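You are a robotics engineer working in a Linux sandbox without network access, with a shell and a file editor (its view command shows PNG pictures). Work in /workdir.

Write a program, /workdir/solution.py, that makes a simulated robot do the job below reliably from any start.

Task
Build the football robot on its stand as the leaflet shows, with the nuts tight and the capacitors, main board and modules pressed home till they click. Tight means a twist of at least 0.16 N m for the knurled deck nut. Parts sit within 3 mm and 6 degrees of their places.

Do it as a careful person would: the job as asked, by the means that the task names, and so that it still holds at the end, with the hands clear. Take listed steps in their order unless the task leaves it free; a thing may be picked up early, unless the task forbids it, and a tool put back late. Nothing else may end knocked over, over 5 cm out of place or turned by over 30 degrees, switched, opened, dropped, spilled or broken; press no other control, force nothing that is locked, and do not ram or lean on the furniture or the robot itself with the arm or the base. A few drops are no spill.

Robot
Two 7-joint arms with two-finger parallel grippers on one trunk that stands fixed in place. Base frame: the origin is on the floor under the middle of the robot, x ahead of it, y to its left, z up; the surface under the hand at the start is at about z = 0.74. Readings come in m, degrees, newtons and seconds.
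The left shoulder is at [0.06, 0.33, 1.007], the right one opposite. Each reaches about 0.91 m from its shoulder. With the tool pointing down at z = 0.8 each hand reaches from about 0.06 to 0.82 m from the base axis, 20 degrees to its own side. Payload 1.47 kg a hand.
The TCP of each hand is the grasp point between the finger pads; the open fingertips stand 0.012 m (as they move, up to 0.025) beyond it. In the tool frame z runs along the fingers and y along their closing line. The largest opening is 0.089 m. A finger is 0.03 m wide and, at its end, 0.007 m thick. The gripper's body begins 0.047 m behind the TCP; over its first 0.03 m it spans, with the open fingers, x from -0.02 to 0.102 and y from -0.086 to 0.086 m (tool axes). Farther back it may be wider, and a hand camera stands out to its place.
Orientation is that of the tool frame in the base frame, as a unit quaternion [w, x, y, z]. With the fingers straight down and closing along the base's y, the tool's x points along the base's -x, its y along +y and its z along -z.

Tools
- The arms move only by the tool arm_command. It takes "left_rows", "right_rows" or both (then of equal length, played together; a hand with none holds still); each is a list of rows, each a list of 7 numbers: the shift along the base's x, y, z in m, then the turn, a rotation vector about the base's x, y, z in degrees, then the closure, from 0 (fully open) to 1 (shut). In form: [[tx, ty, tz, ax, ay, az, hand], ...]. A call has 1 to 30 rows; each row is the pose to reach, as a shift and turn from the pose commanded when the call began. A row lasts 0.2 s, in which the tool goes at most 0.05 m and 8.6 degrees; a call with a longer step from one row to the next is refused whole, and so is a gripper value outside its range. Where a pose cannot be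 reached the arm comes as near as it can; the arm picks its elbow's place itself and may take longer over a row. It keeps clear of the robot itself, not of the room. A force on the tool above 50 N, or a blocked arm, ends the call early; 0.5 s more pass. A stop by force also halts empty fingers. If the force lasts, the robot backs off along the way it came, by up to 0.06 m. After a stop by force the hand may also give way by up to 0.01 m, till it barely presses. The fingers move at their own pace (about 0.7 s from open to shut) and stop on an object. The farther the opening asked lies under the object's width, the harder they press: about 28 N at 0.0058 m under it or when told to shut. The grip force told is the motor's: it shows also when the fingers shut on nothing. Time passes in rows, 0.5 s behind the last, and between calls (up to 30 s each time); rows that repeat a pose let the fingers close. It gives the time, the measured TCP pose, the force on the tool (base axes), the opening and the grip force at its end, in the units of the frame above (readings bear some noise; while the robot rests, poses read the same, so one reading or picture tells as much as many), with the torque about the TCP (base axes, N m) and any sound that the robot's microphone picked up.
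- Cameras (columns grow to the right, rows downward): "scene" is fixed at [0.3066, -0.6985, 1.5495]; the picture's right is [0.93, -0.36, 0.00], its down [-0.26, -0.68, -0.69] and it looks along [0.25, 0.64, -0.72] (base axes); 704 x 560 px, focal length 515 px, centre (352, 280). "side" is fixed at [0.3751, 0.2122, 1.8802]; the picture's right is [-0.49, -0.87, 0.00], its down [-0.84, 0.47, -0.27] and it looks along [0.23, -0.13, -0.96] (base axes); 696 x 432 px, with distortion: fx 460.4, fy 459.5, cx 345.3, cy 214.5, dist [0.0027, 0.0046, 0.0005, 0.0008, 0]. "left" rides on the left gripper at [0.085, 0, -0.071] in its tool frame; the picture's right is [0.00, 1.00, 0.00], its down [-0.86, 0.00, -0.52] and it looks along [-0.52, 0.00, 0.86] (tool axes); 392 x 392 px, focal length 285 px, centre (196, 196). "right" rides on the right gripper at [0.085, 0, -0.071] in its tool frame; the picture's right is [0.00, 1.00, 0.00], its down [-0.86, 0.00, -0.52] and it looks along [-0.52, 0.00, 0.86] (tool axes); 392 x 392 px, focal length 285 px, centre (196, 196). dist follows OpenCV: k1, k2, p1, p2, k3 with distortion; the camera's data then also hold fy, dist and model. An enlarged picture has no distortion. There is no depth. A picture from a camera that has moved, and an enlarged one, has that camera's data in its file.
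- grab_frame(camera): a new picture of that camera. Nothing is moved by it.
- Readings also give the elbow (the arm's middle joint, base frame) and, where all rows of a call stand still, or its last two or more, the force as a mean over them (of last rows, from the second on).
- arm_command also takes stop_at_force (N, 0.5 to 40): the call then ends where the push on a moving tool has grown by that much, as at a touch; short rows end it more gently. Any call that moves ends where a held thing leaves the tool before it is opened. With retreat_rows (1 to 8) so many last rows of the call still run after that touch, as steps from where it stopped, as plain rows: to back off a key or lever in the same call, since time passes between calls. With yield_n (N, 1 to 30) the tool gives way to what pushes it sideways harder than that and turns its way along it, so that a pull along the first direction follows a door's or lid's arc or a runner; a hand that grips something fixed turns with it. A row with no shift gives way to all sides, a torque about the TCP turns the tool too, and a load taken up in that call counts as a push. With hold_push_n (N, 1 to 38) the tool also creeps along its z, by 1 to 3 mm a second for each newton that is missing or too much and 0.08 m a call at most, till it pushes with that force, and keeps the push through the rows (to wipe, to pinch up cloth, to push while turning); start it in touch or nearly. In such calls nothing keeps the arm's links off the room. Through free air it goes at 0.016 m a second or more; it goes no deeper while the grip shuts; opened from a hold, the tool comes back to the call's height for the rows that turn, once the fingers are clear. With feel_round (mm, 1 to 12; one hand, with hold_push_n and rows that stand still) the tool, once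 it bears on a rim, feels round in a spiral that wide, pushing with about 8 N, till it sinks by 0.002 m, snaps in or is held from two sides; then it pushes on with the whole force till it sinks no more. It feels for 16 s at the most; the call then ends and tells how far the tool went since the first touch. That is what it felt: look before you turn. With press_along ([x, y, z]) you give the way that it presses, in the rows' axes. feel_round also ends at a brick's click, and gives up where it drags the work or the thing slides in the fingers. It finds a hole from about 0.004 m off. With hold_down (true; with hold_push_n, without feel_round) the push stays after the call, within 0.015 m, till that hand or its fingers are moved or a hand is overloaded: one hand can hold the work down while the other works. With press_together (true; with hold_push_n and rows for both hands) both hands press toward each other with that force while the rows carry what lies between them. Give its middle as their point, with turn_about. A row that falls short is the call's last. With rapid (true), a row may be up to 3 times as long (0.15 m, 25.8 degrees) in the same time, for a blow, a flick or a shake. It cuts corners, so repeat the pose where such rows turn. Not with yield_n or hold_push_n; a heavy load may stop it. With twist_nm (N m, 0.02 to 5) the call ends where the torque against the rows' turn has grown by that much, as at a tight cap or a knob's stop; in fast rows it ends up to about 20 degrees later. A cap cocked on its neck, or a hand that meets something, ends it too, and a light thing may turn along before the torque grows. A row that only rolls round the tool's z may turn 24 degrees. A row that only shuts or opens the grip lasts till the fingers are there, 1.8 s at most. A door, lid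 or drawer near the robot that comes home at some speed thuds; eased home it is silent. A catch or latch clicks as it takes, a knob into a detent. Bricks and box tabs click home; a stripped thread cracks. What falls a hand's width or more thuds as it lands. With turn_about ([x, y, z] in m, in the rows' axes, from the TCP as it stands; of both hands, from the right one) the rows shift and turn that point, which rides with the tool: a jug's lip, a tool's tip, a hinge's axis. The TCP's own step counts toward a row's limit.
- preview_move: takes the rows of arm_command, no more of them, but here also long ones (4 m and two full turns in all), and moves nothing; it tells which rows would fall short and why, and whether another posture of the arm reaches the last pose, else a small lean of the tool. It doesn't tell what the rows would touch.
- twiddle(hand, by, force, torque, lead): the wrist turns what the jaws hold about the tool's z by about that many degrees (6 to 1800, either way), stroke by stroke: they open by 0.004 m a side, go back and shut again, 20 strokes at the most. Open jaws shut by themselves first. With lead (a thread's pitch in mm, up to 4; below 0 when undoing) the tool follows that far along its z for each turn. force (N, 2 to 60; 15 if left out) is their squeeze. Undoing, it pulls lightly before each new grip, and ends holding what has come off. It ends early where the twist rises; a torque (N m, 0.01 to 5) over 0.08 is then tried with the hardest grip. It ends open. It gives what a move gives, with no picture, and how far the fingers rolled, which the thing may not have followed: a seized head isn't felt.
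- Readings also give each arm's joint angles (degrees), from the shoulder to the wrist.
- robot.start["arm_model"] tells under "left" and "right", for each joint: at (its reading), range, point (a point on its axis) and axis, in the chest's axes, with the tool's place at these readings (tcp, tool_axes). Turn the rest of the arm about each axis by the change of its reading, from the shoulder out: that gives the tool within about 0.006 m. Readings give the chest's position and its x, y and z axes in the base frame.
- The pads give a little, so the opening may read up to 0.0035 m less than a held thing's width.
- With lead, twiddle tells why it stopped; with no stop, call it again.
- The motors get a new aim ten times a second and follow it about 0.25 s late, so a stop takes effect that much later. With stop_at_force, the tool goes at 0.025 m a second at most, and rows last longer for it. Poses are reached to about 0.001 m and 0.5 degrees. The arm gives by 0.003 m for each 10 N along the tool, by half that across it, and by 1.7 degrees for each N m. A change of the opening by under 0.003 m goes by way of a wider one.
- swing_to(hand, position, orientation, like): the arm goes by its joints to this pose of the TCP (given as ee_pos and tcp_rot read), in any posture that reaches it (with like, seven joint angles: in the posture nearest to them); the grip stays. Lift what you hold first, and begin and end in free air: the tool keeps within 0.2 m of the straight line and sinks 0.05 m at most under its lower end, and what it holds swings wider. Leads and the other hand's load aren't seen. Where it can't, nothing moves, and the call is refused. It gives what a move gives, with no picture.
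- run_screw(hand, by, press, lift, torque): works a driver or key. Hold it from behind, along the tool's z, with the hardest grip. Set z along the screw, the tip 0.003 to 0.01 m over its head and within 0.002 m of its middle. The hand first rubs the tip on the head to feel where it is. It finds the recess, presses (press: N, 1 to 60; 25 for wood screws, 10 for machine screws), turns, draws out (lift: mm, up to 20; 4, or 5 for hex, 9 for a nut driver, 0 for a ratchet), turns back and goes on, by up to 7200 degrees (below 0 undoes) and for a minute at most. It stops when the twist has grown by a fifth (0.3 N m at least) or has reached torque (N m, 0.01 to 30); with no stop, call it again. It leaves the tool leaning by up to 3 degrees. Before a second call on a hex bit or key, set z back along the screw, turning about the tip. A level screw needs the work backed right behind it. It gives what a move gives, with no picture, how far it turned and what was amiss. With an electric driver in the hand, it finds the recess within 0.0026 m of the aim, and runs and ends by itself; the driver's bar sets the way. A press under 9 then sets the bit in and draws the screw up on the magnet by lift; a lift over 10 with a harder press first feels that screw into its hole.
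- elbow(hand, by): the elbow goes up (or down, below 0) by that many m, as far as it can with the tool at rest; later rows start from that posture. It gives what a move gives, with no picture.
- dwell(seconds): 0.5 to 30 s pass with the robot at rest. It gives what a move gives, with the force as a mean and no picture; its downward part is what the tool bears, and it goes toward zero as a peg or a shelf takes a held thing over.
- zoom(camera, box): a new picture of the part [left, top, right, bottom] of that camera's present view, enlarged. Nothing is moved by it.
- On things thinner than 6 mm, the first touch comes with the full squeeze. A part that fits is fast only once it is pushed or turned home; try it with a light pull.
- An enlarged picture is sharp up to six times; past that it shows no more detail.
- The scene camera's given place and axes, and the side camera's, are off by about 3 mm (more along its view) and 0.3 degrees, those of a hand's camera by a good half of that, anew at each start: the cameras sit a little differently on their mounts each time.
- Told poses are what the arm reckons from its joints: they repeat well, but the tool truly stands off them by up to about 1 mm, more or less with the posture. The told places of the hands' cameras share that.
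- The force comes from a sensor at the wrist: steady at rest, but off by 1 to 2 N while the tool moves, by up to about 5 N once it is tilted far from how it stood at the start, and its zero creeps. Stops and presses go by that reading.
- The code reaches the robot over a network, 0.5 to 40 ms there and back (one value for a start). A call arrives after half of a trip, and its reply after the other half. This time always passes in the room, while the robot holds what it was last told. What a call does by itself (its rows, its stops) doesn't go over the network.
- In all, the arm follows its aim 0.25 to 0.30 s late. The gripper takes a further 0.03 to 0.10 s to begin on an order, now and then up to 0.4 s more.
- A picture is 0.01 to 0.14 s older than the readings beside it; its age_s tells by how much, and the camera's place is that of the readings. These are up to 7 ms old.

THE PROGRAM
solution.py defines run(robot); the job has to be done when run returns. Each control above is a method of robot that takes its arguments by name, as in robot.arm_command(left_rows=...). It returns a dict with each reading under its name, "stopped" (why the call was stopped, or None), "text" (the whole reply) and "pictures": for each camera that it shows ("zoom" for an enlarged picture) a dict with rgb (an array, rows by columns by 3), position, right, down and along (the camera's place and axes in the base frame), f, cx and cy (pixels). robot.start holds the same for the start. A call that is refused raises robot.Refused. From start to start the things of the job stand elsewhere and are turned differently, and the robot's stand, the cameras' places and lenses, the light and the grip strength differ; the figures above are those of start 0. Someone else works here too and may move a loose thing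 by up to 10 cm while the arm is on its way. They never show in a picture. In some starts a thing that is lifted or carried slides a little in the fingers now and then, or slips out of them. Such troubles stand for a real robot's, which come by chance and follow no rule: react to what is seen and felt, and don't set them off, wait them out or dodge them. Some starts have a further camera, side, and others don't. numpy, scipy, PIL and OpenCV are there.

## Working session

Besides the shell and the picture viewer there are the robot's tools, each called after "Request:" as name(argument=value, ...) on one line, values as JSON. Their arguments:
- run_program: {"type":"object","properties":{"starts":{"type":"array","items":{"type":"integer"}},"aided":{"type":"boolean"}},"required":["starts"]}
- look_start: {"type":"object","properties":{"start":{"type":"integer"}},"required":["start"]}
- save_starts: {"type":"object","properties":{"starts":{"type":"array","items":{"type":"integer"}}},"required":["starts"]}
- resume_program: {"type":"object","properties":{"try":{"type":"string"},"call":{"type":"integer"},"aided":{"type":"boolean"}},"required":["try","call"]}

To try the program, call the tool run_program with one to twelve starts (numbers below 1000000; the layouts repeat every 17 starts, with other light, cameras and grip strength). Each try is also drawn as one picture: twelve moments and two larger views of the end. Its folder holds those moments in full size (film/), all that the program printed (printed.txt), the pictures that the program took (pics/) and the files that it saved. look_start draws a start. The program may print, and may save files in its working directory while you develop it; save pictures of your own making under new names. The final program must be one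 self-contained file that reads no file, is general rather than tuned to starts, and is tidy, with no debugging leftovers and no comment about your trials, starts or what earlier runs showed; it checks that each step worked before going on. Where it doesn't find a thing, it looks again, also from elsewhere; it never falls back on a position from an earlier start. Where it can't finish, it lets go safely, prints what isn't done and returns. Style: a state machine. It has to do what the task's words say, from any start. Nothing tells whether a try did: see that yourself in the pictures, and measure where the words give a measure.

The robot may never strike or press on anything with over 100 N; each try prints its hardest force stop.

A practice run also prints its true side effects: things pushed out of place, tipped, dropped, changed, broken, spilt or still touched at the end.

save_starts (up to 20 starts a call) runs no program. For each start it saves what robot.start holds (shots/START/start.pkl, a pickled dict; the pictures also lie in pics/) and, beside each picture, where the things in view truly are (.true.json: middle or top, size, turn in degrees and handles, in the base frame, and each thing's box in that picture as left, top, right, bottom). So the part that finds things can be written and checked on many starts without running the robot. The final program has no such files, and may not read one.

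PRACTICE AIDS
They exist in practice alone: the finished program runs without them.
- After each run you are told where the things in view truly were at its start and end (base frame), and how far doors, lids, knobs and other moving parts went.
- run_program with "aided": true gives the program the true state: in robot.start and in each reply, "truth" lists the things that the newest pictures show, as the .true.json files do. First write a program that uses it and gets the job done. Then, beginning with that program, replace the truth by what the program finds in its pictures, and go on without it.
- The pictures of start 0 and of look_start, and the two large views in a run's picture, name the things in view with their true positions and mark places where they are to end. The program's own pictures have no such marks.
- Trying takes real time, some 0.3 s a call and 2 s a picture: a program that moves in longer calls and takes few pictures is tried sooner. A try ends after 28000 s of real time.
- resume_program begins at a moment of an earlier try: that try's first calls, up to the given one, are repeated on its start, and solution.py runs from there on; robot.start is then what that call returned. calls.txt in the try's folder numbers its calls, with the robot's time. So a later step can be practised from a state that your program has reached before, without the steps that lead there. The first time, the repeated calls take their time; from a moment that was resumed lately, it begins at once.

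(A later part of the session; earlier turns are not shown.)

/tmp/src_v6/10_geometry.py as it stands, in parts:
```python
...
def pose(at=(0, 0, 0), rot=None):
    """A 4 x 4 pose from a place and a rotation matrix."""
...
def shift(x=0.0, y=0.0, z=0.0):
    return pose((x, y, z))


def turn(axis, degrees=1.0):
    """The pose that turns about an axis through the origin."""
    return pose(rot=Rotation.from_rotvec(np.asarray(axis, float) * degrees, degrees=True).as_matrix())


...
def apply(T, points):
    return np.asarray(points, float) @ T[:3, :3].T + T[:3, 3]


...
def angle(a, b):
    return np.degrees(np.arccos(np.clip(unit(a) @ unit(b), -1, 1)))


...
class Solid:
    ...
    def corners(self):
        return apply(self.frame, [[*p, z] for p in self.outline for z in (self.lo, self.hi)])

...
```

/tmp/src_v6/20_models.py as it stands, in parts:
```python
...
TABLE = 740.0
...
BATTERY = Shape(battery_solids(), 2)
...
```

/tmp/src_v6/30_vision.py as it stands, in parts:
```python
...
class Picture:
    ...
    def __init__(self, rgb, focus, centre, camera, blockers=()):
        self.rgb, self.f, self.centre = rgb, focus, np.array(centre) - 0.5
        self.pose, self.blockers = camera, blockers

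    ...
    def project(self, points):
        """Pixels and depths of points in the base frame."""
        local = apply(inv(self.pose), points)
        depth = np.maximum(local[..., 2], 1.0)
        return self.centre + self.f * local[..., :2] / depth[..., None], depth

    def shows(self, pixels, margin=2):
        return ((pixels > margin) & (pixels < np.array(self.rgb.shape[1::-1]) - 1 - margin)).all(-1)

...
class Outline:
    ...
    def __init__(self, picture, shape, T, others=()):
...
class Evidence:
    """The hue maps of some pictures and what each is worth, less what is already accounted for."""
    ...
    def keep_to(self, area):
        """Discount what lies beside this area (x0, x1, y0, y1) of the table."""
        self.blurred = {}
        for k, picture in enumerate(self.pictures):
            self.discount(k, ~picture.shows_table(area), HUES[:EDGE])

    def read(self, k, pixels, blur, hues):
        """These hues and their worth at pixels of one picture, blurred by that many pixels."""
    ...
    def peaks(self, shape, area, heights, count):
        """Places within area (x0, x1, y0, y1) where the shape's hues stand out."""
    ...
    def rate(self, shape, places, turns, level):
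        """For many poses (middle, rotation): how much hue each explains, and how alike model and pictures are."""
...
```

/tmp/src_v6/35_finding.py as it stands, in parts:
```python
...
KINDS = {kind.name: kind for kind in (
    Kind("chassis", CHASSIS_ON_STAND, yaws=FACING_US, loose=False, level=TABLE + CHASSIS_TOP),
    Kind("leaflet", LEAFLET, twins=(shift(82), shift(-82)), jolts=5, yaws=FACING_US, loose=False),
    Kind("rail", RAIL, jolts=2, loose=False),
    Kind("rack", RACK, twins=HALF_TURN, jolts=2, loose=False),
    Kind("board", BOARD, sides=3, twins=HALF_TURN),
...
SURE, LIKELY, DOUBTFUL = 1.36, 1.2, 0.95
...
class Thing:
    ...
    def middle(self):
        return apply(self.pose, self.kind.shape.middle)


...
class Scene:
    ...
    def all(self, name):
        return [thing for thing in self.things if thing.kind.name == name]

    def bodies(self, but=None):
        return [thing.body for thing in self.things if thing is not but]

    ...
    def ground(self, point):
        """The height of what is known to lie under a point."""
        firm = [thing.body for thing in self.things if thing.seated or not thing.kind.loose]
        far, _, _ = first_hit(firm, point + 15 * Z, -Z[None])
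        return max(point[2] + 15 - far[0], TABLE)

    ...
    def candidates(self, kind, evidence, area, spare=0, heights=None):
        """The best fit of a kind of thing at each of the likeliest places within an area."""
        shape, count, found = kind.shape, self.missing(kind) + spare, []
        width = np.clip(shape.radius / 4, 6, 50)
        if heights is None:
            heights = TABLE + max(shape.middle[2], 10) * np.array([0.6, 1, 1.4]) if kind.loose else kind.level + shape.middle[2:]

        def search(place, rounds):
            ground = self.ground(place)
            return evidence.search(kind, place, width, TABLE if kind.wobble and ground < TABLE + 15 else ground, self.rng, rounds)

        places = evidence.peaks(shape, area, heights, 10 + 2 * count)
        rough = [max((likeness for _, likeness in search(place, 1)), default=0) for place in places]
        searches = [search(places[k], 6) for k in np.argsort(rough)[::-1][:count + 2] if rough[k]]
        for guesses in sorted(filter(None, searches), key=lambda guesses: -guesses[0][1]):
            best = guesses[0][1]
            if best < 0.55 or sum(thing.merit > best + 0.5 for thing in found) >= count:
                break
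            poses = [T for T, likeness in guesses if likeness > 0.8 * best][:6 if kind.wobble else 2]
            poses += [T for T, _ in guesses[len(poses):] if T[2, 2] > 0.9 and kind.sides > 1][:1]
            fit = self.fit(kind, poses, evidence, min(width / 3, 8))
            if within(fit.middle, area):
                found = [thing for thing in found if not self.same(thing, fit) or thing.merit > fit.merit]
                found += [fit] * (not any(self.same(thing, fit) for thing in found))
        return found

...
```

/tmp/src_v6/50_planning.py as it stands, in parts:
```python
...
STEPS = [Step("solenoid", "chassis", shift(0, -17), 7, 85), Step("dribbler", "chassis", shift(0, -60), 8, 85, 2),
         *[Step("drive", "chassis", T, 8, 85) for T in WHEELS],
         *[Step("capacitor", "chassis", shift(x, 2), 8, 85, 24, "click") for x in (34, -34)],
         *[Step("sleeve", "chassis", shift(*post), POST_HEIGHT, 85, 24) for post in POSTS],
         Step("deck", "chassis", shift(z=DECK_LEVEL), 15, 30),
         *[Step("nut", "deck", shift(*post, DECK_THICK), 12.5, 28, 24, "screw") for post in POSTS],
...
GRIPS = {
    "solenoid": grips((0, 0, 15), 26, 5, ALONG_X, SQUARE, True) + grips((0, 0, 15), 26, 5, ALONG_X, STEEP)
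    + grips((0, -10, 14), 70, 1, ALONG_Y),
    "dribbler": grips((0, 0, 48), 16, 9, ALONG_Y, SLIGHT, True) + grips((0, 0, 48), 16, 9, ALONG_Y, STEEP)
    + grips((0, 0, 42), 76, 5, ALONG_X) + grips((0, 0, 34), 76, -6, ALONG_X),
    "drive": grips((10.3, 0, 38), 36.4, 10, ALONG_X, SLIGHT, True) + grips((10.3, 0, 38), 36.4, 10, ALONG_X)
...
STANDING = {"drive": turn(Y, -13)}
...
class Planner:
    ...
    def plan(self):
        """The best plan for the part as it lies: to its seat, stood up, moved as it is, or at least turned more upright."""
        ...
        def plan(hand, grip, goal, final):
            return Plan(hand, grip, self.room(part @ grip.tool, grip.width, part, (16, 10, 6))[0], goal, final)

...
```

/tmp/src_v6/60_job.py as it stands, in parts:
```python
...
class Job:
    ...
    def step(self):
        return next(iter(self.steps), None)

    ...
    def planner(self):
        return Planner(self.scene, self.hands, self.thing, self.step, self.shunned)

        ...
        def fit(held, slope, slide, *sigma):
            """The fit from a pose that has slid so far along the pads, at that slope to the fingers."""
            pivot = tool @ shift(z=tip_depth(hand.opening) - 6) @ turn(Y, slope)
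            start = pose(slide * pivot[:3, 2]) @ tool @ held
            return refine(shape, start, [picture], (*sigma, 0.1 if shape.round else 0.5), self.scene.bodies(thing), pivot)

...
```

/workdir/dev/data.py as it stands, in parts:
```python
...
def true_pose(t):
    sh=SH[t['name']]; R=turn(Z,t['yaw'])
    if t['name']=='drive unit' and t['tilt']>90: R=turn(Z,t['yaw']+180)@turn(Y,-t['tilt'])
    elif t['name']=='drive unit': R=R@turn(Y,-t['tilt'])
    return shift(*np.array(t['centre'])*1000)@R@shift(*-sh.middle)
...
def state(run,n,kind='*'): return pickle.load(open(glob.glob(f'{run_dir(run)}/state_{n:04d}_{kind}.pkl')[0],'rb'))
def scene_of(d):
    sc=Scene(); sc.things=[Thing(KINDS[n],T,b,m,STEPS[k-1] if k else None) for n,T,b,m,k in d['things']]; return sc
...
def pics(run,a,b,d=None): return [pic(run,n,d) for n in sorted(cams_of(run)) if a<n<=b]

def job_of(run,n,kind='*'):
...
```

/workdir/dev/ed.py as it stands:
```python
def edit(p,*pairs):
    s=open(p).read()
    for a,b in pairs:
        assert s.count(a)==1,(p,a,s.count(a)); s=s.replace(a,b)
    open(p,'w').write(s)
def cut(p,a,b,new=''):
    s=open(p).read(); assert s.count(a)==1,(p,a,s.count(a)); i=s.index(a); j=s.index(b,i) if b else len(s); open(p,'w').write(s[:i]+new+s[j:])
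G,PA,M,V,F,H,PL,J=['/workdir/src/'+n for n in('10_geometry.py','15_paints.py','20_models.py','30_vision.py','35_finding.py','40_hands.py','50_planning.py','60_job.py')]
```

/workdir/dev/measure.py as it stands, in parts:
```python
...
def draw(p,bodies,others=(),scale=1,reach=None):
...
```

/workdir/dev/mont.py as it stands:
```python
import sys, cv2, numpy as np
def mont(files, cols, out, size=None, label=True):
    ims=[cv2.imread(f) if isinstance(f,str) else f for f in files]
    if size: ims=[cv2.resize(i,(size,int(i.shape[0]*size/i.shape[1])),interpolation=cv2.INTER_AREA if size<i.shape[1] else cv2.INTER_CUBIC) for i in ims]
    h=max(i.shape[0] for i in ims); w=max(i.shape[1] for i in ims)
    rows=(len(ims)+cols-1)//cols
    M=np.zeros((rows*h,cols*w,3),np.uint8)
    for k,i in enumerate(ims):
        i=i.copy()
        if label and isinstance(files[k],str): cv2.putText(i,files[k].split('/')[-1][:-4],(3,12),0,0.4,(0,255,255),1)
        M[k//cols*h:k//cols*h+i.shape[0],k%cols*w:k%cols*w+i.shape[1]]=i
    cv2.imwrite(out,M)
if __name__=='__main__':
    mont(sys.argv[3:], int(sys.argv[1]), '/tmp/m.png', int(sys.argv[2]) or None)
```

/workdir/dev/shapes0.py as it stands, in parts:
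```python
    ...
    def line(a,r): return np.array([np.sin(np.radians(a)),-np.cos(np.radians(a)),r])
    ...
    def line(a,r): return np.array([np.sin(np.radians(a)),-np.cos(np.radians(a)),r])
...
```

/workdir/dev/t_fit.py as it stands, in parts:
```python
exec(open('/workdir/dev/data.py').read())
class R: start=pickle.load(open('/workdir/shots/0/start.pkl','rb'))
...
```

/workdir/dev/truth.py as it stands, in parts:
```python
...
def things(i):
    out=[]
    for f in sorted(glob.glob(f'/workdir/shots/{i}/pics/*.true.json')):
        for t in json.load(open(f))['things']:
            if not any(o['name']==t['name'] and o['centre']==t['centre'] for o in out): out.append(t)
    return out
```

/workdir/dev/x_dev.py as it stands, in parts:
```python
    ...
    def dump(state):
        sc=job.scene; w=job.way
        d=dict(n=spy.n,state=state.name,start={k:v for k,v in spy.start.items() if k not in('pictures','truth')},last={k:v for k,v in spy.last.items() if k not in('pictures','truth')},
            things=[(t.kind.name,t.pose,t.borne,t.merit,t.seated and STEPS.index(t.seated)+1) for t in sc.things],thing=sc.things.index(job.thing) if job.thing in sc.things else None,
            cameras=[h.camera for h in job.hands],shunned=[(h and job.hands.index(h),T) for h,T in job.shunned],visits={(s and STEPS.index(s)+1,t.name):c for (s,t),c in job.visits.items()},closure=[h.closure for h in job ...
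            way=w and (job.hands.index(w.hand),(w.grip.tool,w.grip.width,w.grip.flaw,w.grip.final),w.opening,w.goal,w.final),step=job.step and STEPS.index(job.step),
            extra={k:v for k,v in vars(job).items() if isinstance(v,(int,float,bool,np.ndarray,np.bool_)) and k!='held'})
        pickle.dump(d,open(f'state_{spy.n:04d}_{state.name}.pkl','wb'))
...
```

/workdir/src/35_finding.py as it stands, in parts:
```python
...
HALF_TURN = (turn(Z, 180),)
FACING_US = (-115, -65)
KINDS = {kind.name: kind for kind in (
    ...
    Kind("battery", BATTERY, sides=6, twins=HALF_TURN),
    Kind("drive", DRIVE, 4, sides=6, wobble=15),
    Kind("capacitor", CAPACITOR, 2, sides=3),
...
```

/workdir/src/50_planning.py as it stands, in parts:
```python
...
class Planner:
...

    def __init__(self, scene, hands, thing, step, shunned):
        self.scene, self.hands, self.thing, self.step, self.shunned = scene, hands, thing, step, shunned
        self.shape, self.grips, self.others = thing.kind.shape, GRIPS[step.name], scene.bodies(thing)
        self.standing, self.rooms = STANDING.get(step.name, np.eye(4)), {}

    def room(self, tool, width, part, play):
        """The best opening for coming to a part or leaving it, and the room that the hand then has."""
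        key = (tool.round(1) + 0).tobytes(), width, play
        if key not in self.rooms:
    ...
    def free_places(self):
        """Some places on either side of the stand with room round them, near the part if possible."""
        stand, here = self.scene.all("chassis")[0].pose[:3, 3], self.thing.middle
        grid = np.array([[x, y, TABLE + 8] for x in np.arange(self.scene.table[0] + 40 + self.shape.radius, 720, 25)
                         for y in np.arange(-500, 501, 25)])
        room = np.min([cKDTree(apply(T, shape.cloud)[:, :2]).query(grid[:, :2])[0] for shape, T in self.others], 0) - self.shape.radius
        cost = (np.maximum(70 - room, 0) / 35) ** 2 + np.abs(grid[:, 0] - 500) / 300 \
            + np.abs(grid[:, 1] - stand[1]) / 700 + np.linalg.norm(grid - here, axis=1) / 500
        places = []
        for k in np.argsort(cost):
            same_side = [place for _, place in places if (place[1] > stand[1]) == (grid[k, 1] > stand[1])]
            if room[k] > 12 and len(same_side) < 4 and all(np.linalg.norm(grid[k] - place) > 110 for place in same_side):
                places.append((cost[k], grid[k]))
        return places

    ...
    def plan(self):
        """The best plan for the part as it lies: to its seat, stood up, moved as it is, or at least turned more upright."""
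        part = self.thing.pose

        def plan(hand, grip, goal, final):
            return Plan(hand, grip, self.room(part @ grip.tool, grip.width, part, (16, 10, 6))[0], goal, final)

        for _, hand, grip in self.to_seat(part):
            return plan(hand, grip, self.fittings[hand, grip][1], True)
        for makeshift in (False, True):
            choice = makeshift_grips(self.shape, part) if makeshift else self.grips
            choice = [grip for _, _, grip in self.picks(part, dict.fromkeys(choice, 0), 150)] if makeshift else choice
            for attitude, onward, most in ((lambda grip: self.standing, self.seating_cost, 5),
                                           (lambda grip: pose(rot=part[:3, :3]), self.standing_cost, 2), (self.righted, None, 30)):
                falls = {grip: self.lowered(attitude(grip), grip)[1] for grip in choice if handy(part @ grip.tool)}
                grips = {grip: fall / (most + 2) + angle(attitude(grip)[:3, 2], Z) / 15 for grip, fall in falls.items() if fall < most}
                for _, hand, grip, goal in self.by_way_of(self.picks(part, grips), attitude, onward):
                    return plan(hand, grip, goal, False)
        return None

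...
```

```bash
cd /workdir; cat > /tmp/e3.py <<'EOF'
exec(open('/workdir/dev/ed.py').read())
edit(F,
('''FACING_US = ''','''WHEEL_TURNS = tuple(shift(z=-3.4) @ turn(X, k * 360 / 21) @ shift(z=3.4) for k in (-5, -4, 4, 5))
FACING_US = '''),
('''sides=6, wobble=15),''','''sides=6, wobble=15, twins=WHEEL_TURNS),'''))
EOF
python /tmp/e3.py; cat > /tmp/t4.py <<'EOF'
exec(open('/workdir/dev/data.py').read())
job,d=job_of('027_start45',177,'PLAN'); sc=job.scene; th=job.thing
P=pics('027_start45',171,177); sc.things.remove(th); ev=Evidence(P,sc.bodies(),wary=False); ev.keep_to(sc.table)
f=sc.fit(th.kind,[th.pose],ev,2.5); sc.things.append(f); job.thing=f; print(f.merit,f.middle,angle(f.pose[:3,2],Z),angle(f.pose[:3,0],Z))
pickle.dump([(t.kind.name,t.pose,t.seated and STEPS.index(t.seated)+1) for t in sc.things],open('/tmp/fC.pkl','wb'))
t=time.time(); p=job.planner().plan(); print(p and (p.hand.name,p.grip.width,p.final),time.time()-t)
handy=lambda tool: angle(tool[:3,2],-Z)<66 and abs(tool[2,1])<0.75
t=time.time(); p=job.planner().plan(); print(p and (p.hand.name,p.grip.width,p.final,(f.pose@p.grip.tool).round(2)),time.time()-t)
EOF
python /tmp/t4.py; cat dev/t_plan3.py
```

```text
1.453460221272882 [560.75 -77.3  798.56] 51.180722632789966 38.81936328270166
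('right', 56.6, False) 2.2622578144073486
('right', 56.6, False, array([[  0.82,  -0.53,   0.22, 568.02],
       [ -0.51,  -0.85,  -0.14, -81.8 ],
       [  0.26,   0.  ,  -0.97, 822.16],
       [  0.  ,   0.  ,   0.  ,   1.  ]])) 1.9340705871582031
__name__='x'; exec(open('/workdir/dev/t_plan.py').read())
import collections
names=sys.argv[3].split(',') if len(sys.argv)>3 else None
stats=collections.defaultdict(lambda:[0,0,0.0]); fails=[]
for seed in range(int(sys.argv[1]),int(sys.argv[2])):
    rng=np.random.default_rng(seed); run=f'009_start{17+seed%9}'
    sc=Scene(); sc.things=[Thing(KINDS[n],T) for n,T in pickle.load(open(f'/tmp/{run}.pkl','rb'))]; done=set()
    for step in STEPS:
        th=[t for t in sc.all(step.name) if not t.seated]
        if not th: continue
        th=th[0]; sh=th.kind.shape; T0=th.pose
        if step.name not in done and (not names or step.name in names) and step.name not in('deck','board'):
            done.add(step.name); others=sc.bodies(th); c=sc.all('chassis')[0].pose[:3,3]
            side=rng.choice([0,1,1,1,2] if sh.round else [0,1,2,3,4,5])
            if step.name in('sleeve','capacitor','battery') and side in(0,2): side=1
            T=turn(Z,rng.uniform(0,360))@pose(rot=SIDES_UP[side])
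            s=rng.uniform(0,1); xy=T0[:3,3]*s+c*(1-s)+rng.normal(size=3)*35; xy[0]=max(xy[0],sc.table[0]+30)
            T=shift(*(xy-apply(T,sh.middle)))@T; T=shift(z=TABLE-lowest(sh,T))@T
            g=lambda T:min(gap(sh,T,others),min(gap(o,S,[(sh,T)]) for o,S in others))
            where='table'
            if g(T)<0.5:
                up=0
                while g(shift(z=up)@T)<0.2: up+=1
                if np.abs(apply(T,sh.middle)-c)[:2].max()<100 and rng.random()<0.6 and up<100: T=shift(z=up)@T; where=f'up{up}'
                else:
                    a=rng.uniform(0,6.28); k=0
                    while g(T)<0.8: T=shift(2*np.cos(a),2*np.sin(a))@T
                    where='beside'
            th.pose=T; T1=T.copy(); t=time.time()
            if not within(th.middle,sc.table,-10): continue
            line=chain(sc,th,step); bad='NO PLAN' in line or 'LOOP' in line
            st=stats[step.name,where[:2]]; st[0]+=1; st[1]+=bad; st[2]=max(st[2],time.time()-t)
            if bad:
                print(seed,step.name,'side',side,where,(apply(T1,sh.middle)-c).round(0),line[-330:],flush=True)
                fails.append((STEPS.index(step),[(t.kind.name,T1 if t is th else t.pose,t.seated and STEPS.index(t.seated)+1) for t in sc.things],sc.things.index(th)))
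        th.pose=sc.all(step.host)[0].pose@step.seat; th.seated=step
pickle.dump(fails,open(f'/tmp/fails_{sys.argv[1]}.pkl','wb'))
for k,v in sorted(stats.items()): print(k,v[1],'/',v[0],f't{v[2]:.0f}')
```

```bash
cd /workdir; cat > /tmp/e4.py <<'EOF'
exec(open('/workdir/dev/ed.py').read())
edit(PL,
('''    def __init__(self, scene, hands, thing, step, shunned):
        self.scene, self.hands, self.thing, self.step, self.shunned = scene, hands, thing, step, shunned
        self.shape, self.grips, self.others = thing.kind.shape, GRIPS[step.name], scene.bodies(thing)
        self.standing, self.rooms = STANDING.get(step.name, np.eye(4)), {}
''','''    def __init__(self, scene, hands, thing, step, shunned):
        """The more often no plan was found, the less heed is paid to loose things that were not seen for sure."""
        self.scene, self.hands, self.thing, self.step, self.shunned = scene, hands, thing, step, shunned
        self.shape, self.grips, self.standing, self.rooms = thing.kind.shape, GRIPS[step.name], STANDING.get(step.name, np.eye(4)), {}
        least = np.interp(sum(hand is None for hand, _ in shunned), (0, 1, 3), (0, LIKELY, SURE))
        self.others = [other.body for other in scene.things
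                       if other is not thing and (other.merit >= least or other.seated or not other.kind.loose)]
'''),
('''        room = np.min([cKDTree(apply(T, shape.cloud)[:, :2]).query(grid[:, :2])[0] for shape, T in self.others], 0) - self.shape.radius
''','''        room = np.min([cKDTree(apply(T, shape.cloud)[:, :2]).query(grid[:, :2])[0]
                       for shape, T in self.scene.bodies(self.thing)], 0) - self.shape.radius
'''),
('''        for makeshift in (False, True):
''','''        for makeshift in (False, True) if self.fittings else ():
'''))
EOF
python /tmp/e4.py; cat > /tmp/t5.py <<'EOF'
exec(open('/workdir/dev/data.py').read())
job,d=job_of('027_start40',88,'PLAN')
for k in range(2):
    s=job.plan(); print(s,job.way and (job.way.hand.name,job.way.final))
for run in ('027_start40','022_start6'):
    n=int(glob.glob(f'/workdir/runs/{run}/state_00[3-5]*_REVIEW.pkl')[0].split('_')[-2])
    d=state(run,n,'REVIEW'); sc=scene_of(d); P=pics(run,4,n); print(run,[(t.middle.round(),round(t.merit,2)) for t in sc.all('battery')])
    sc.things=[t for t in sc.things if t.kind.name!='battery']
    tr=[t for p in P for t in p.truth if t['name']=='battery pack'][0]; T=true_pose(tr)
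    ev=Evidence(P,sc.bodies(),wary=True); ev.keep_to(sc.table)
    f=sc.fit(KINDS['battery'],[T],ev,2.5); print(f.merit,f.borne,f.middle,tr['centre'])
    sh=BATTERY; print(np.round(ev.peaks(sh,sc.table,TABLE+sh.middle[2]*np.array([.6,1,1.4]),12)))
    ims=[]
    for p in P:
        uv=p.project(f.middle[None])[0][0]
        if (uv>0).all() and (uv<p.rgb.shape[0]).all():
            fn=f'/tmp/o_{run}_{p.n}.png'; cv2.imwrite(fn,draw(p,[f.body],sc.bodies())); ims.append(fn)
    if run=='027_start40': os.system('python /workdir/dev/mont.py 3 520 '+' '.join(ims))
EOF
python /tmp/t5.py; sed -n '/^class Evidence/,$p' src/30_vision.py
```

```text
State.CHOOSE None
State.PICK ('right', True)
027_start40 [(array([452.,  38., 803.]), np.float64(1.06))]
1.5969164641083216 0.6074272108909284 [ 782.46 -193.84  795.67] [0.782, -0.196, 0.795]
[[ 367.  198.  773.]
 [ 823. -186.  773.]
 [ 619. -306.  773.]
 [ 307. -102.  773.]
 [ 451.  306.  773.]
 [ 439.  342.  773.]
 [ 355.  462.  773.]
 [ 451.  258.  773.]
 [ 451.  426.  773.]
 [ 463.   54.  773.]
 [ 607.   78.  773.]
 [ 547.  138.  773.]]
022_start6 [(array([343., 194., 795.]), np.float64(1.01))]
1.576754179011652 0.5803367544143506 [ 781.68 -196.49  795.43] [0.782, -0.196, 0.795]
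[[ 824. -187.  773.]
 [ 344.  209.  773.]
 [ 452.  317.  773.]
 [ 356.  461.  773.]
 [ 452.  425.  773.]
 [ 548.  -43.  773.]
 [ 488. -151.  773.]
 [ 596.  497.  773.]
 [ 548.  125.  773.]
 [ 476.   65.  773.]
 [ 320.  305.  773.]
 [ 608.   65.  773.]]
class Evidence:
    """The hue maps of some pictures and what each is worth, less what is already accounted for."""

    def __init__(self, pictures, known=(), wary=True):
        self.pictures, self.wary = list(pictures), wary
        clear = [~np.any([np.zeros(p.rgb.shape[:2]), *p.covers(p.blockers).values()], 0)[..., None] for p in pictures]
        self.hues = [p.hues * mask for p, mask in zip(pictures, clear)]
        self.worth = [np.full_like(p.hues, 255) * mask for p, mask in zip(pictures, clear)]
        self.account_for(known)

    def discount(self, k, mask, hues):
        for hue in hues:
            self.hues[k][rows, columns, hue] = 0
            self.worth[k][rows, columns, hue] = np.minimum(self.worth[k][rows, columns, hue], 77)

    def account_for(self, bodies):
        """Discount the hues of known things; if wary, also all that bare metal and wood may look like."""
        self.blurred = {}
        for k, picture in enumerate(self.pictures):
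            for paint, cover in picture.covers([body for body in bodies if picture.may_show(*body)]).items():
                _, hues, spill = PAINTS[paint]
                self.discount(k, cover, {*hues, GREY})
                if self.wary or paint not in ("metal", "plate", "wood"):
                    self.discount(k, cover, spill)
                    self.discount(k, cover & ~ndimage.binary_erosion(cover, iterations=7) if paint == "wood" else cover, [EDGE])

    def keep_to(self, area):
        """Discount what lies beside this area (x0, x1, y0, y1) of the table."""
        self.blurred = {}
        for k, picture in enumerate(self.pictures):
            self.discount(k, ~picture.shows_table(area), HUES[:EDGE])

    def read(self, k, pixels, blur, hues):
        """These hues and their worth at pixels of one picture, blurred by that many pixels."""
        key = k, int(round(2 * np.log2(max(blur, 0.7)))), *hues
        if key not in self.blurred:
            blur = 2 ** (key[1] / 2)
            shrink, layers = max(1, int(blur / 1.5)), []
            for maps, hue in itertools.product((self.hues, self.worth), hues):
                small = cv2.resize(maps[k][..., hue] / np.float32(255), None, fx=1 / shrink, fy=1 / shrink, interpolation=cv2.INTER_AREA)
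                edges = maps is self.hues and hue == EDGE
                layers.append(np.pad(blur_hue(small * shrink if edges else small, edges * EDGE, blur / shrink), 1))
            self.blurred[key] = shrink, np.dstack(layers)
        shrink, small = self.blurred[key]
        cells = np.clip((pixels + 0.5) / shrink + 1, 0, np.array(small.shape[1::-1]) - 1).astype(np.int32)
        return np.split(small[cells[..., 1], cells[..., 0]], 2, -1)

    def peaks(self, shape, area, heights, count):
        """Places within area (x0, x1, y0, y1) where the shape's hues stand out."""
        self.blurred = {}
        shares = looks(shape)[1][1][..., 3:-1].sum((0, 1)) * np.where(np.array(HUES) == EDGE, 0.6, 1)
        hues = np.flatnonzero(shares > 0.25 * shares.max())
        shares = shares[hues] / shares[hues].sum()
        size = min(shape.radius, 90)
        step = np.clip(size / 4, 4, 12)
        grid = np.stack(np.meshgrid(np.arange(*area[:2], step), np.arange(*area[2:], step), heights, indexing="ij"), -1)
        total, weight = np.zeros((2, *grid.shape[:3]))
        for k, picture in enumerate(self.pictures):
            pixels, depth = picture.project(grid)
            shown = picture.shows(pixels)
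            if shown.any():
                seen, worth = self.read(k, pixels[shown], 0.35 * size * picture.f / np.median(depth[shown]), hues)
                total[shown] += np.exp(0.5 * np.log(seen + 1e-3) @ shares)
                weight[shown] += worth @ shares
        score = total / (weight + 0.7) - 0.0007 * (grid[..., 2] - heights[0])
        flat = score.max(2) + 1e-7 * grid[..., 0, :2] @ (1, 0.37)
        tops = np.argwhere((flat == ndimage.maximum_filter(flat, 2 * int(0.6 * size / step) + 1)) & (flat > 0.08))
        tops = sorted(map(tuple, tops), key=lambda cell: -flat[cell])[:count]
        return [grid[cell][score[cell].argmax()] for cell in tops]

    def rate(self, shape, places, turns, level):
        """For many poses (middle, rotation): how much hue each explains, and how alike model and pictures are."""
        blur, rows = looks(shape)[level]
        used = np.flatnonzero(rows[..., 3:-1].any((0, 1)))
        rows = rows[..., [0, 1, 2, *(3 + used), -1]]
        cross, own, other = np.zeros((3, len(places)))
        for k, picture in enumerate(self.pictures):
            centre, depth = picture.project(np.median(places, 0))
            if not picture.shows(centre, -0.7 * shape.radius * picture.f / depth):
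                continue
            eye = picture.pose
            view = rows[(np.einsum("hij,hi->hj", turns, eye[:3, 3] - places) @ VIEW_DIRECTIONS.T).argmax(1)]
            into = (eye[:3, :3].T @ turns).astype(np.float32)
            local = (view[..., :3] - shape.middle.astype(np.float32)) @ into.transpose(0, 2, 1)
            local += apply(inv(eye), places)[:, None].astype(np.float32)
            pixels = local[..., :2] * (picture.f / np.maximum(local[..., 2:], 1)) + picture.centre.astype(np.float32)
            seen, worth = self.read(k, pixels, blur * picture.f / depth, used)
            model = view[..., 3:-1]
            cross += np.einsum("hnc,hnc->h", model, seen)
            own += np.einsum("hnc,hnc->h", model * model, worth)
            other += np.einsum("hnc,hnc->h", seen * view[..., -1:], seen)
        return 2 * cross - own, 2 * cross / (own + other + 0.5)

    def likeness(self, shape, T):
        return self.rate(shape, apply(T, shape.middle)[None], T[None, :3, :3], 1)[1][0]

    def search(self, kind, place, width, ground, rng, rounds=6):
        """The likeliest distinct poses of a kind of thing near a place on the ground, with the likeness of each."""
        shape, wobble, spin = kind.shape, kind.wobble, 0.0
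        count = (260 if rounds > 1 else 100) * kind.sides * (3 if wobble else 1)
        side = np.arange(count) % kind.sides
        yaws = rng.uniform(*kind.yaws, (count, 1))
        turns = Rotation.from_euler("z", yaws, degrees=True).as_matrix() @ SIDES_UP[side]
        places = np.tile(np.array(place, float), (count, 1))
        resting = rng.random(count) < (0.6 if wobble else 1)
        for level, keep in ((0, 40), (0, 24), (0, 16), (1, 12), (1, 9), (1, 7))[:rounds]:
            leans = rng.normal(size=(len(places), 3)) * [wobble, wobble, spin]
            turns = Rotation.from_rotvec(leans, degrees=True).as_matrix() @ turns
            places = places + rng.normal(size=places.shape) * width
            floor = ground - (turns[:, 2] @ (shape.corners - shape.middle).T).min(1) if kind.loose else shape.middle[2] + kind.level
            places[:, 2] = np.where(resting, floor, np.maximum(places[:, 2], floor))
            gain, likeness = np.hstack([self.rate(shape, places[k:k + 800], turns[k:k + 800], level) for k in range(0, len(places), 800)])
            worth = gain + likeness * np.abs(gain).max() * 0.7
            worth -= 0.04 * np.abs(worth).max() * ~resting
            axes = turns[..., 2] if shape.round else turns.reshape(-1, 9) / np.sqrt(3)
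            upright, chosen, twins = np.where(side == 0, worth, -np.inf).argmax(), [], np.zeros(len(places))
            while len(chosen) < keep and np.isfinite(worth.max()):
                chosen.append(worth.argmax())
                twins += axes @ axes[chosen[-1]] > 0.92
                worth[chosen[-1]] = worth[twins >= (1 if level else 3)] = -np.inf
            chosen += [upright] * (upright not in chosen)
            found = [(pose(places[k], turns[k]) @ shift(*-shape.middle), likeness[k]) for k in chosen]
            if likeness[chosen].max() < 0.25 + 0.1 * level:
                return []
            again = np.repeat(chosen, 40 if level else 20)
            places, turns, resting, side = places[again], turns[again], resting[again], side[again]
            width, wobble, spin = width * 0.6, wobble * 0.65, spin * 0.6 if spin else 10.0
        return found
```

View /tmp/m.png

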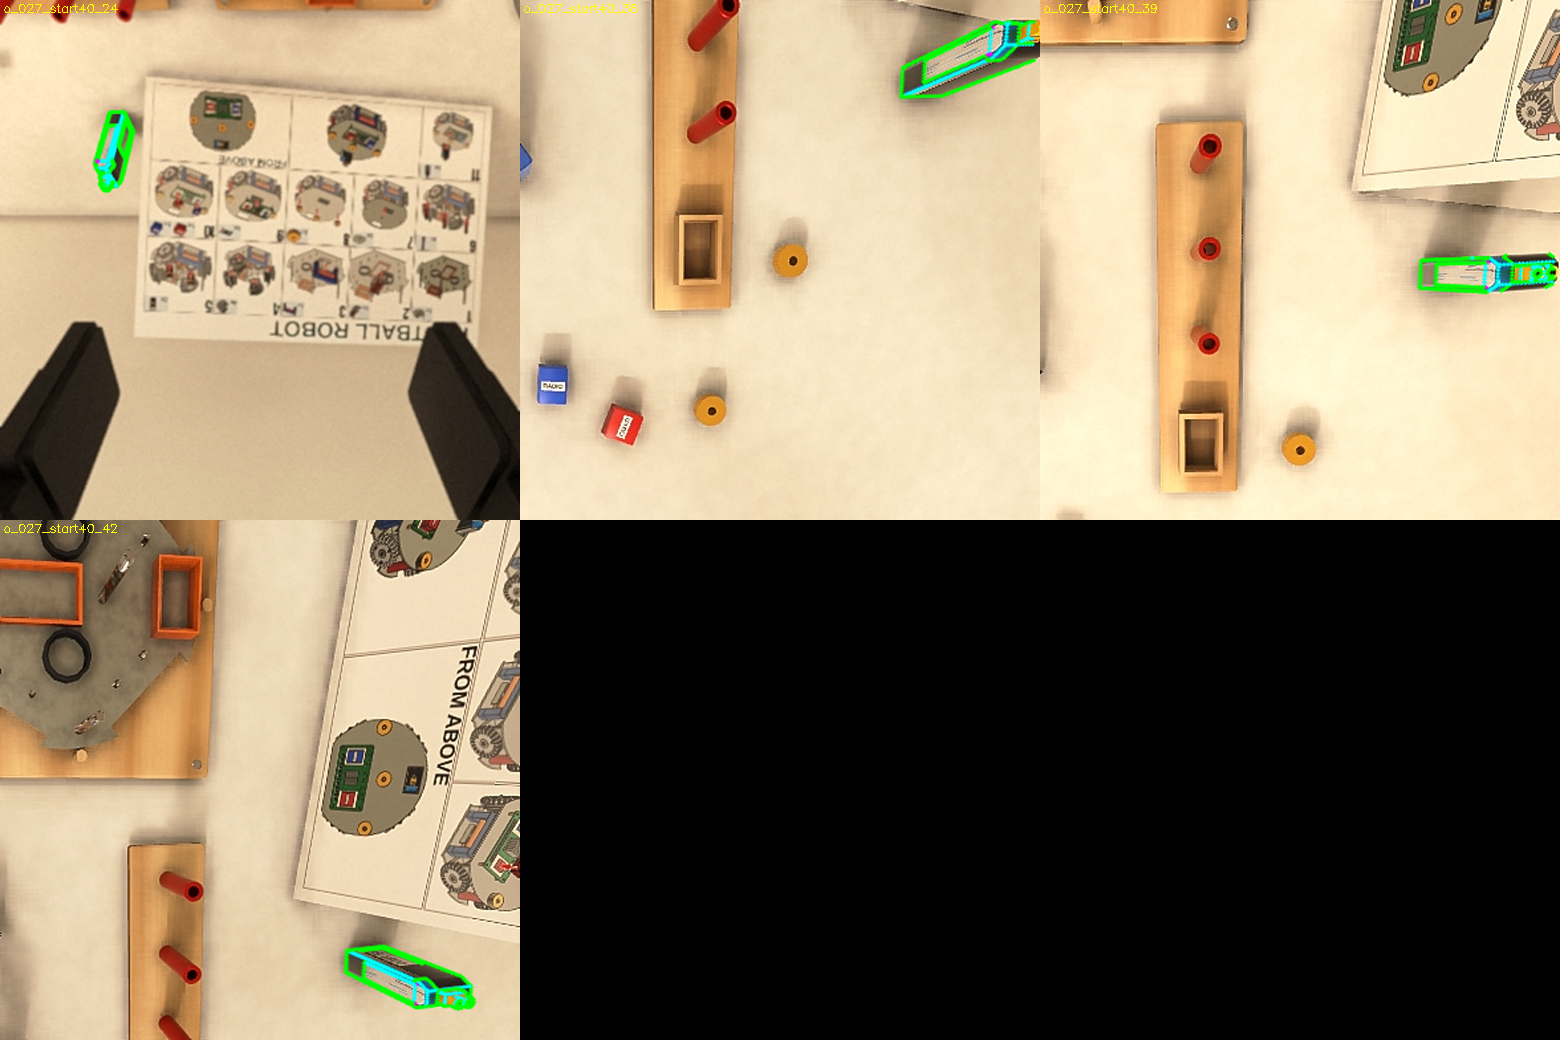

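```bash
cd /workdir; cp src/30_vision.py /tmp/30_old.py; cat > /tmp/e5.py <<'EOF'
exec(open('/workdir/dev/ed.py').read())
edit(V,
('''        places = np.tile(np.array(place, float), (count, 1))
''','''        tops = ground + np.ptp(turns[:, 2] @ shape.corners.T, axis=1)
        places = place + np.outer(np.maximum(tops - place[2], 0) * np.maximum(rng.uniform(-0.5, 1, count), 0), self.sight(place))
'''),
('''    def search(self, kind, place, width, ground, rng, rounds=6):
''','''    def sight(self, place):
        """The mean line of sight from a place to the cameras, for one unit of height: its hue may come from anywhere on that."""
        lines = [p.pose[:3, 3] - place for p in self.pictures if p.shows(p.project(place)[0])]
        return np.mean([line / line[2] for line in lines] or [Z], 0)

    def search(self, kind, place, width, ground, rng, rounds=6):
'''))
EOF
python /tmp/e5.py; cat > dev/t_bat.py <<'EOF'
exec(open('/workdir/dev/data.py').read())
new=Evidence.sight; name,tn=sys.argv[1],sys.argv[2]
for run in sys.argv[3:]:
    n=int(sorted(glob.glob(f'/workdir/runs/{run}/state_00[2-9]*_REVIEW.pkl'))[0].split('_')[-2])
    d=state(run,n,'REVIEW'); sc=scene_of(d); P=pics(run,4,n)
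    sc.things=[t for t in sc.things if t.kind.name!=name]
    tr=[np.array(t['centre'])*1000 for p in P for t in p.truth if t['name']==tn]
    ev=Evidence(P,sc.bodies(),wary=True); ev.keep_to(sc.table); line=run
    for f in (lambda s,p:Z,new):
        Evidence.sight=f; line+=' |'; t=time.time()
        for seed in range(2):
            sc.rng=np.random.default_rng(seed); c=sc.candidates(KINDS[name],ev,sc.table)
            line+=' '+(','.join(f'{t.merit:.2f}' for t in c if min(np.linalg.norm(t.middle-x) for x in tr)<7) or '----')
        line+=f' t{time.time()-t:.0f}'
    print(line,flush=True)
EOF
(python dev/t_bat.py battery "battery pack" 027_start{39,40,43,44,45,46,47,49} 022_start6 025_start{27,29,30} > /tmp/b1.txt 2>&1 &) ; timeout 560 python dev/t_bat.py battery "battery pack" 026_start{48,50,51,36,41,35,37,38} 025_start{31,32,33,34,42}; sleep 5; cat /tmp/b1.txt
```

```text
026_start48 | 1.45 1.46 t3 | 1.46 1.42 t3
026_start50 | 1.51 1.51 t3 | 1.51 1.54 t3
026_start51 | 1.49 1.58 t3 | 1.59 1.63 t3
026_start36 | 1.56 1.55 t3 | 1.56 1.55 t3
026_start41 | 1.63 1.63 t3 | 1.63 1.63 t3
026_start35 | 1.37 1.37 t3 | 1.37 1.37 t3
026_start37 | 1.59 1.59 t3 | 1.59 1.59 t3
026_start38 | 1.35 1.36 t3 | 1.36 1.36 t3
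025_start31 | 1.46 1.46 t3 | 1.46 1.46 t3
025_start32 | 1.44 1.43 t3 | 1.44 1.44 t3
025_start33 | 1.46 1.46 t3 | 1.46 1.46 t3
025_start34 | 1.57 1.60 t3 | 1.59 1.60 t3
025_start42 | 1.56 1.56 t3 | 1.55 1.56 t3
027_start39 | 1.48 1.47 t3 | 1.47 1.47 t3
027_start40 | ---- ---- t4 | ---- ---- t4
027_start43 | 1.55 1.56 t3 | 1.56 1.55 t3
027_start44 | 1.48 1.48 t3 | 1.48 1.48 t3
027_start45 | 1.46 1.44 t3 | 1.47 1.46 t3
027_start46 | 1.55 1.59 t2 | 1.58 1.57 t2
027_start47 | 1.40 1.42 t3 | 1.41 1.43 t3
027_start49 | 1.47 1.47 t3 | 1.47 1.47 t3
022_start6 | 1.58 1.58 t3 | 1.58 1.58 t3
025_start27 | 1.19 1.59 t3 | 1.59 1.59 t3
025_start29 | 1.56 1.55 t2 | 1.55 1.56 t3
025_start30 | 1.50 1.50 t3 | 1.50 1.50 t3
```

```bash
cd /workdir; cat > /tmp/t6.py <<'EOF'
exec(open('/workdir/dev/data.py').read())
run='027_start40'; n=42; name='battery'
d=state(run,n,'REVIEW'); sc=scene_of(d); P=pics(run,4,n)
sc.things=[t for t in sc.things if t.kind.name!=name]
ev=Evidence(P,sc.bodies(),wary=True); ev.keep_to(sc.table); kind=KINDS[name]; sh=kind.shape
places=ev.peaks(sh,sc.table,TABLE+sh.middle[2]*np.array([.6,1,1.4]),12); w=np.clip(sh.radius/4,6,50); print(sh.radius,w)
for p in places:
    r1=ev.search(kind,p,w,sc.ground(p),sc.rng,1); r6=ev.search(kind,p,w,sc.ground(p),sc.rng,6)
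    print(p.round(),sc.ground(p),ev.sight(p),round(max((l for _,l in r1),default=0),2),[(apply(T,sh.middle).round(),round(l,2)) for T,l in r6[:1]])
tr=[t for p in P for t in p.truth if t['name']=='battery pack'][0]; T=true_pose(tr)
print([ev.rate(sh,apply(T,sh.middle)[None],T[None,:3,:3],l) for l in (0,1)])
print(sc.all('leaflet')[0].pose)
EOF
python /tmp/t6.py
```

```text
57.71410681107349 14.428526702768373
[367. 198. 773.] 740.0 [ 0.35 -0.    1.  ] 0.88 [(array([364., 167., 795.]), np.float64(0.74))]
[ 823. -186.  773.] 740.0 [-0.83  0.11  1.  ] 0.92 [(array([ 782., -195.,  795.]), np.float64(0.85))]
[ 619. -306.  773.] 748.9999996948242 [-0.17  0.03  1.  ] 0.86 [(array([ 615., -301.,  804.]), np.float64(0.73))]
[ 307. -102.  773.] 740.0 [ 0.53 -0.07  1.  ] 0.73 [(array([281., -66., 749.]), np.float64(0.68))]
[451. 306. 773.] 740.0 [0.22 0.05 1.  ] 0.59 [(array([441., 279., 795.]), np.float64(0.18))]
[439. 342. 773.] 751.4999996948242 [ 0.25 -0.03  1.  ] 0.55 [(array([441., 406., 769.]), np.float64(0.39))]
[355. 462. 773.] 740.0 [ 0.38 -0.03  1.  ] 0.4 []
[451. 258. 773.] 740.0 [0.18 0.01 1.  ] 0.66 [(array([440., 279., 795.]), np.float64(0.18))]
[451. 426. 773.] 740.0 [0.15 0.06 1.  ] 0.58 [(array([455., 415., 795.]), np.float64(0.24))]
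[463.  54. 773.] 747.9999996948242 [0.12 0.03 1.  ] 0.87 [(array([451.,  55., 803.]), np.float64(0.67))]
[607.  78. 773.] 767.9999996948242 [-0.22  0.04  1.  ] 0.49 []
[547. 138. 773.] 747.9999996948242 [-0.05 -0.01  1.  ] 0.6 [(array([517., 120., 765.]), np.float64(0.38))]
[(array([117.41]), array([0.94])), (array([218.7]), array([0.86]))]
[[ -0.09   1.     0.   725.96]
 [ -1.    -0.09   0.    67.51]
 [  0.     0.     1.   740.  ]
 [  0.     0.     0.     1.  ]]
```

```bash
cd /workdir; sed -i 's/\[::-1\]\[:count + 2\] if rough\[k\]/[::-1][:count + 4] if rough[k]/' src/35_finding.py; sed -i 's/for seed in range(2)/for seed in range(int(os.environ.get("N",2)))/' dev/t_bat.py; N=8 python dev/t_bat.py battery "battery pack" 027_start40 022_start6 025_start27
```

```text
027_start40 | 1.60 1.60 1.60 1.60 1.60 1.60 1.60 1.60 t16 | 1.60 1.60 1.60 1.60 1.60 1.60 1.60 1.60 t16
022_start6 | 1.58 1.58 1.58 1.58 1.58 1.58 1.58 1.58 t16 | 1.58 1.58 1.58 1.58 1.58 1.58 1.58 1.58 t15
025_start27 | 1.19 1.59 1.58 1.59 1.42 1.59 1.58 1.59 t14 | 1.59 1.59 1.59 1.60 1.44 1.18 1.26 1.59 t17
```

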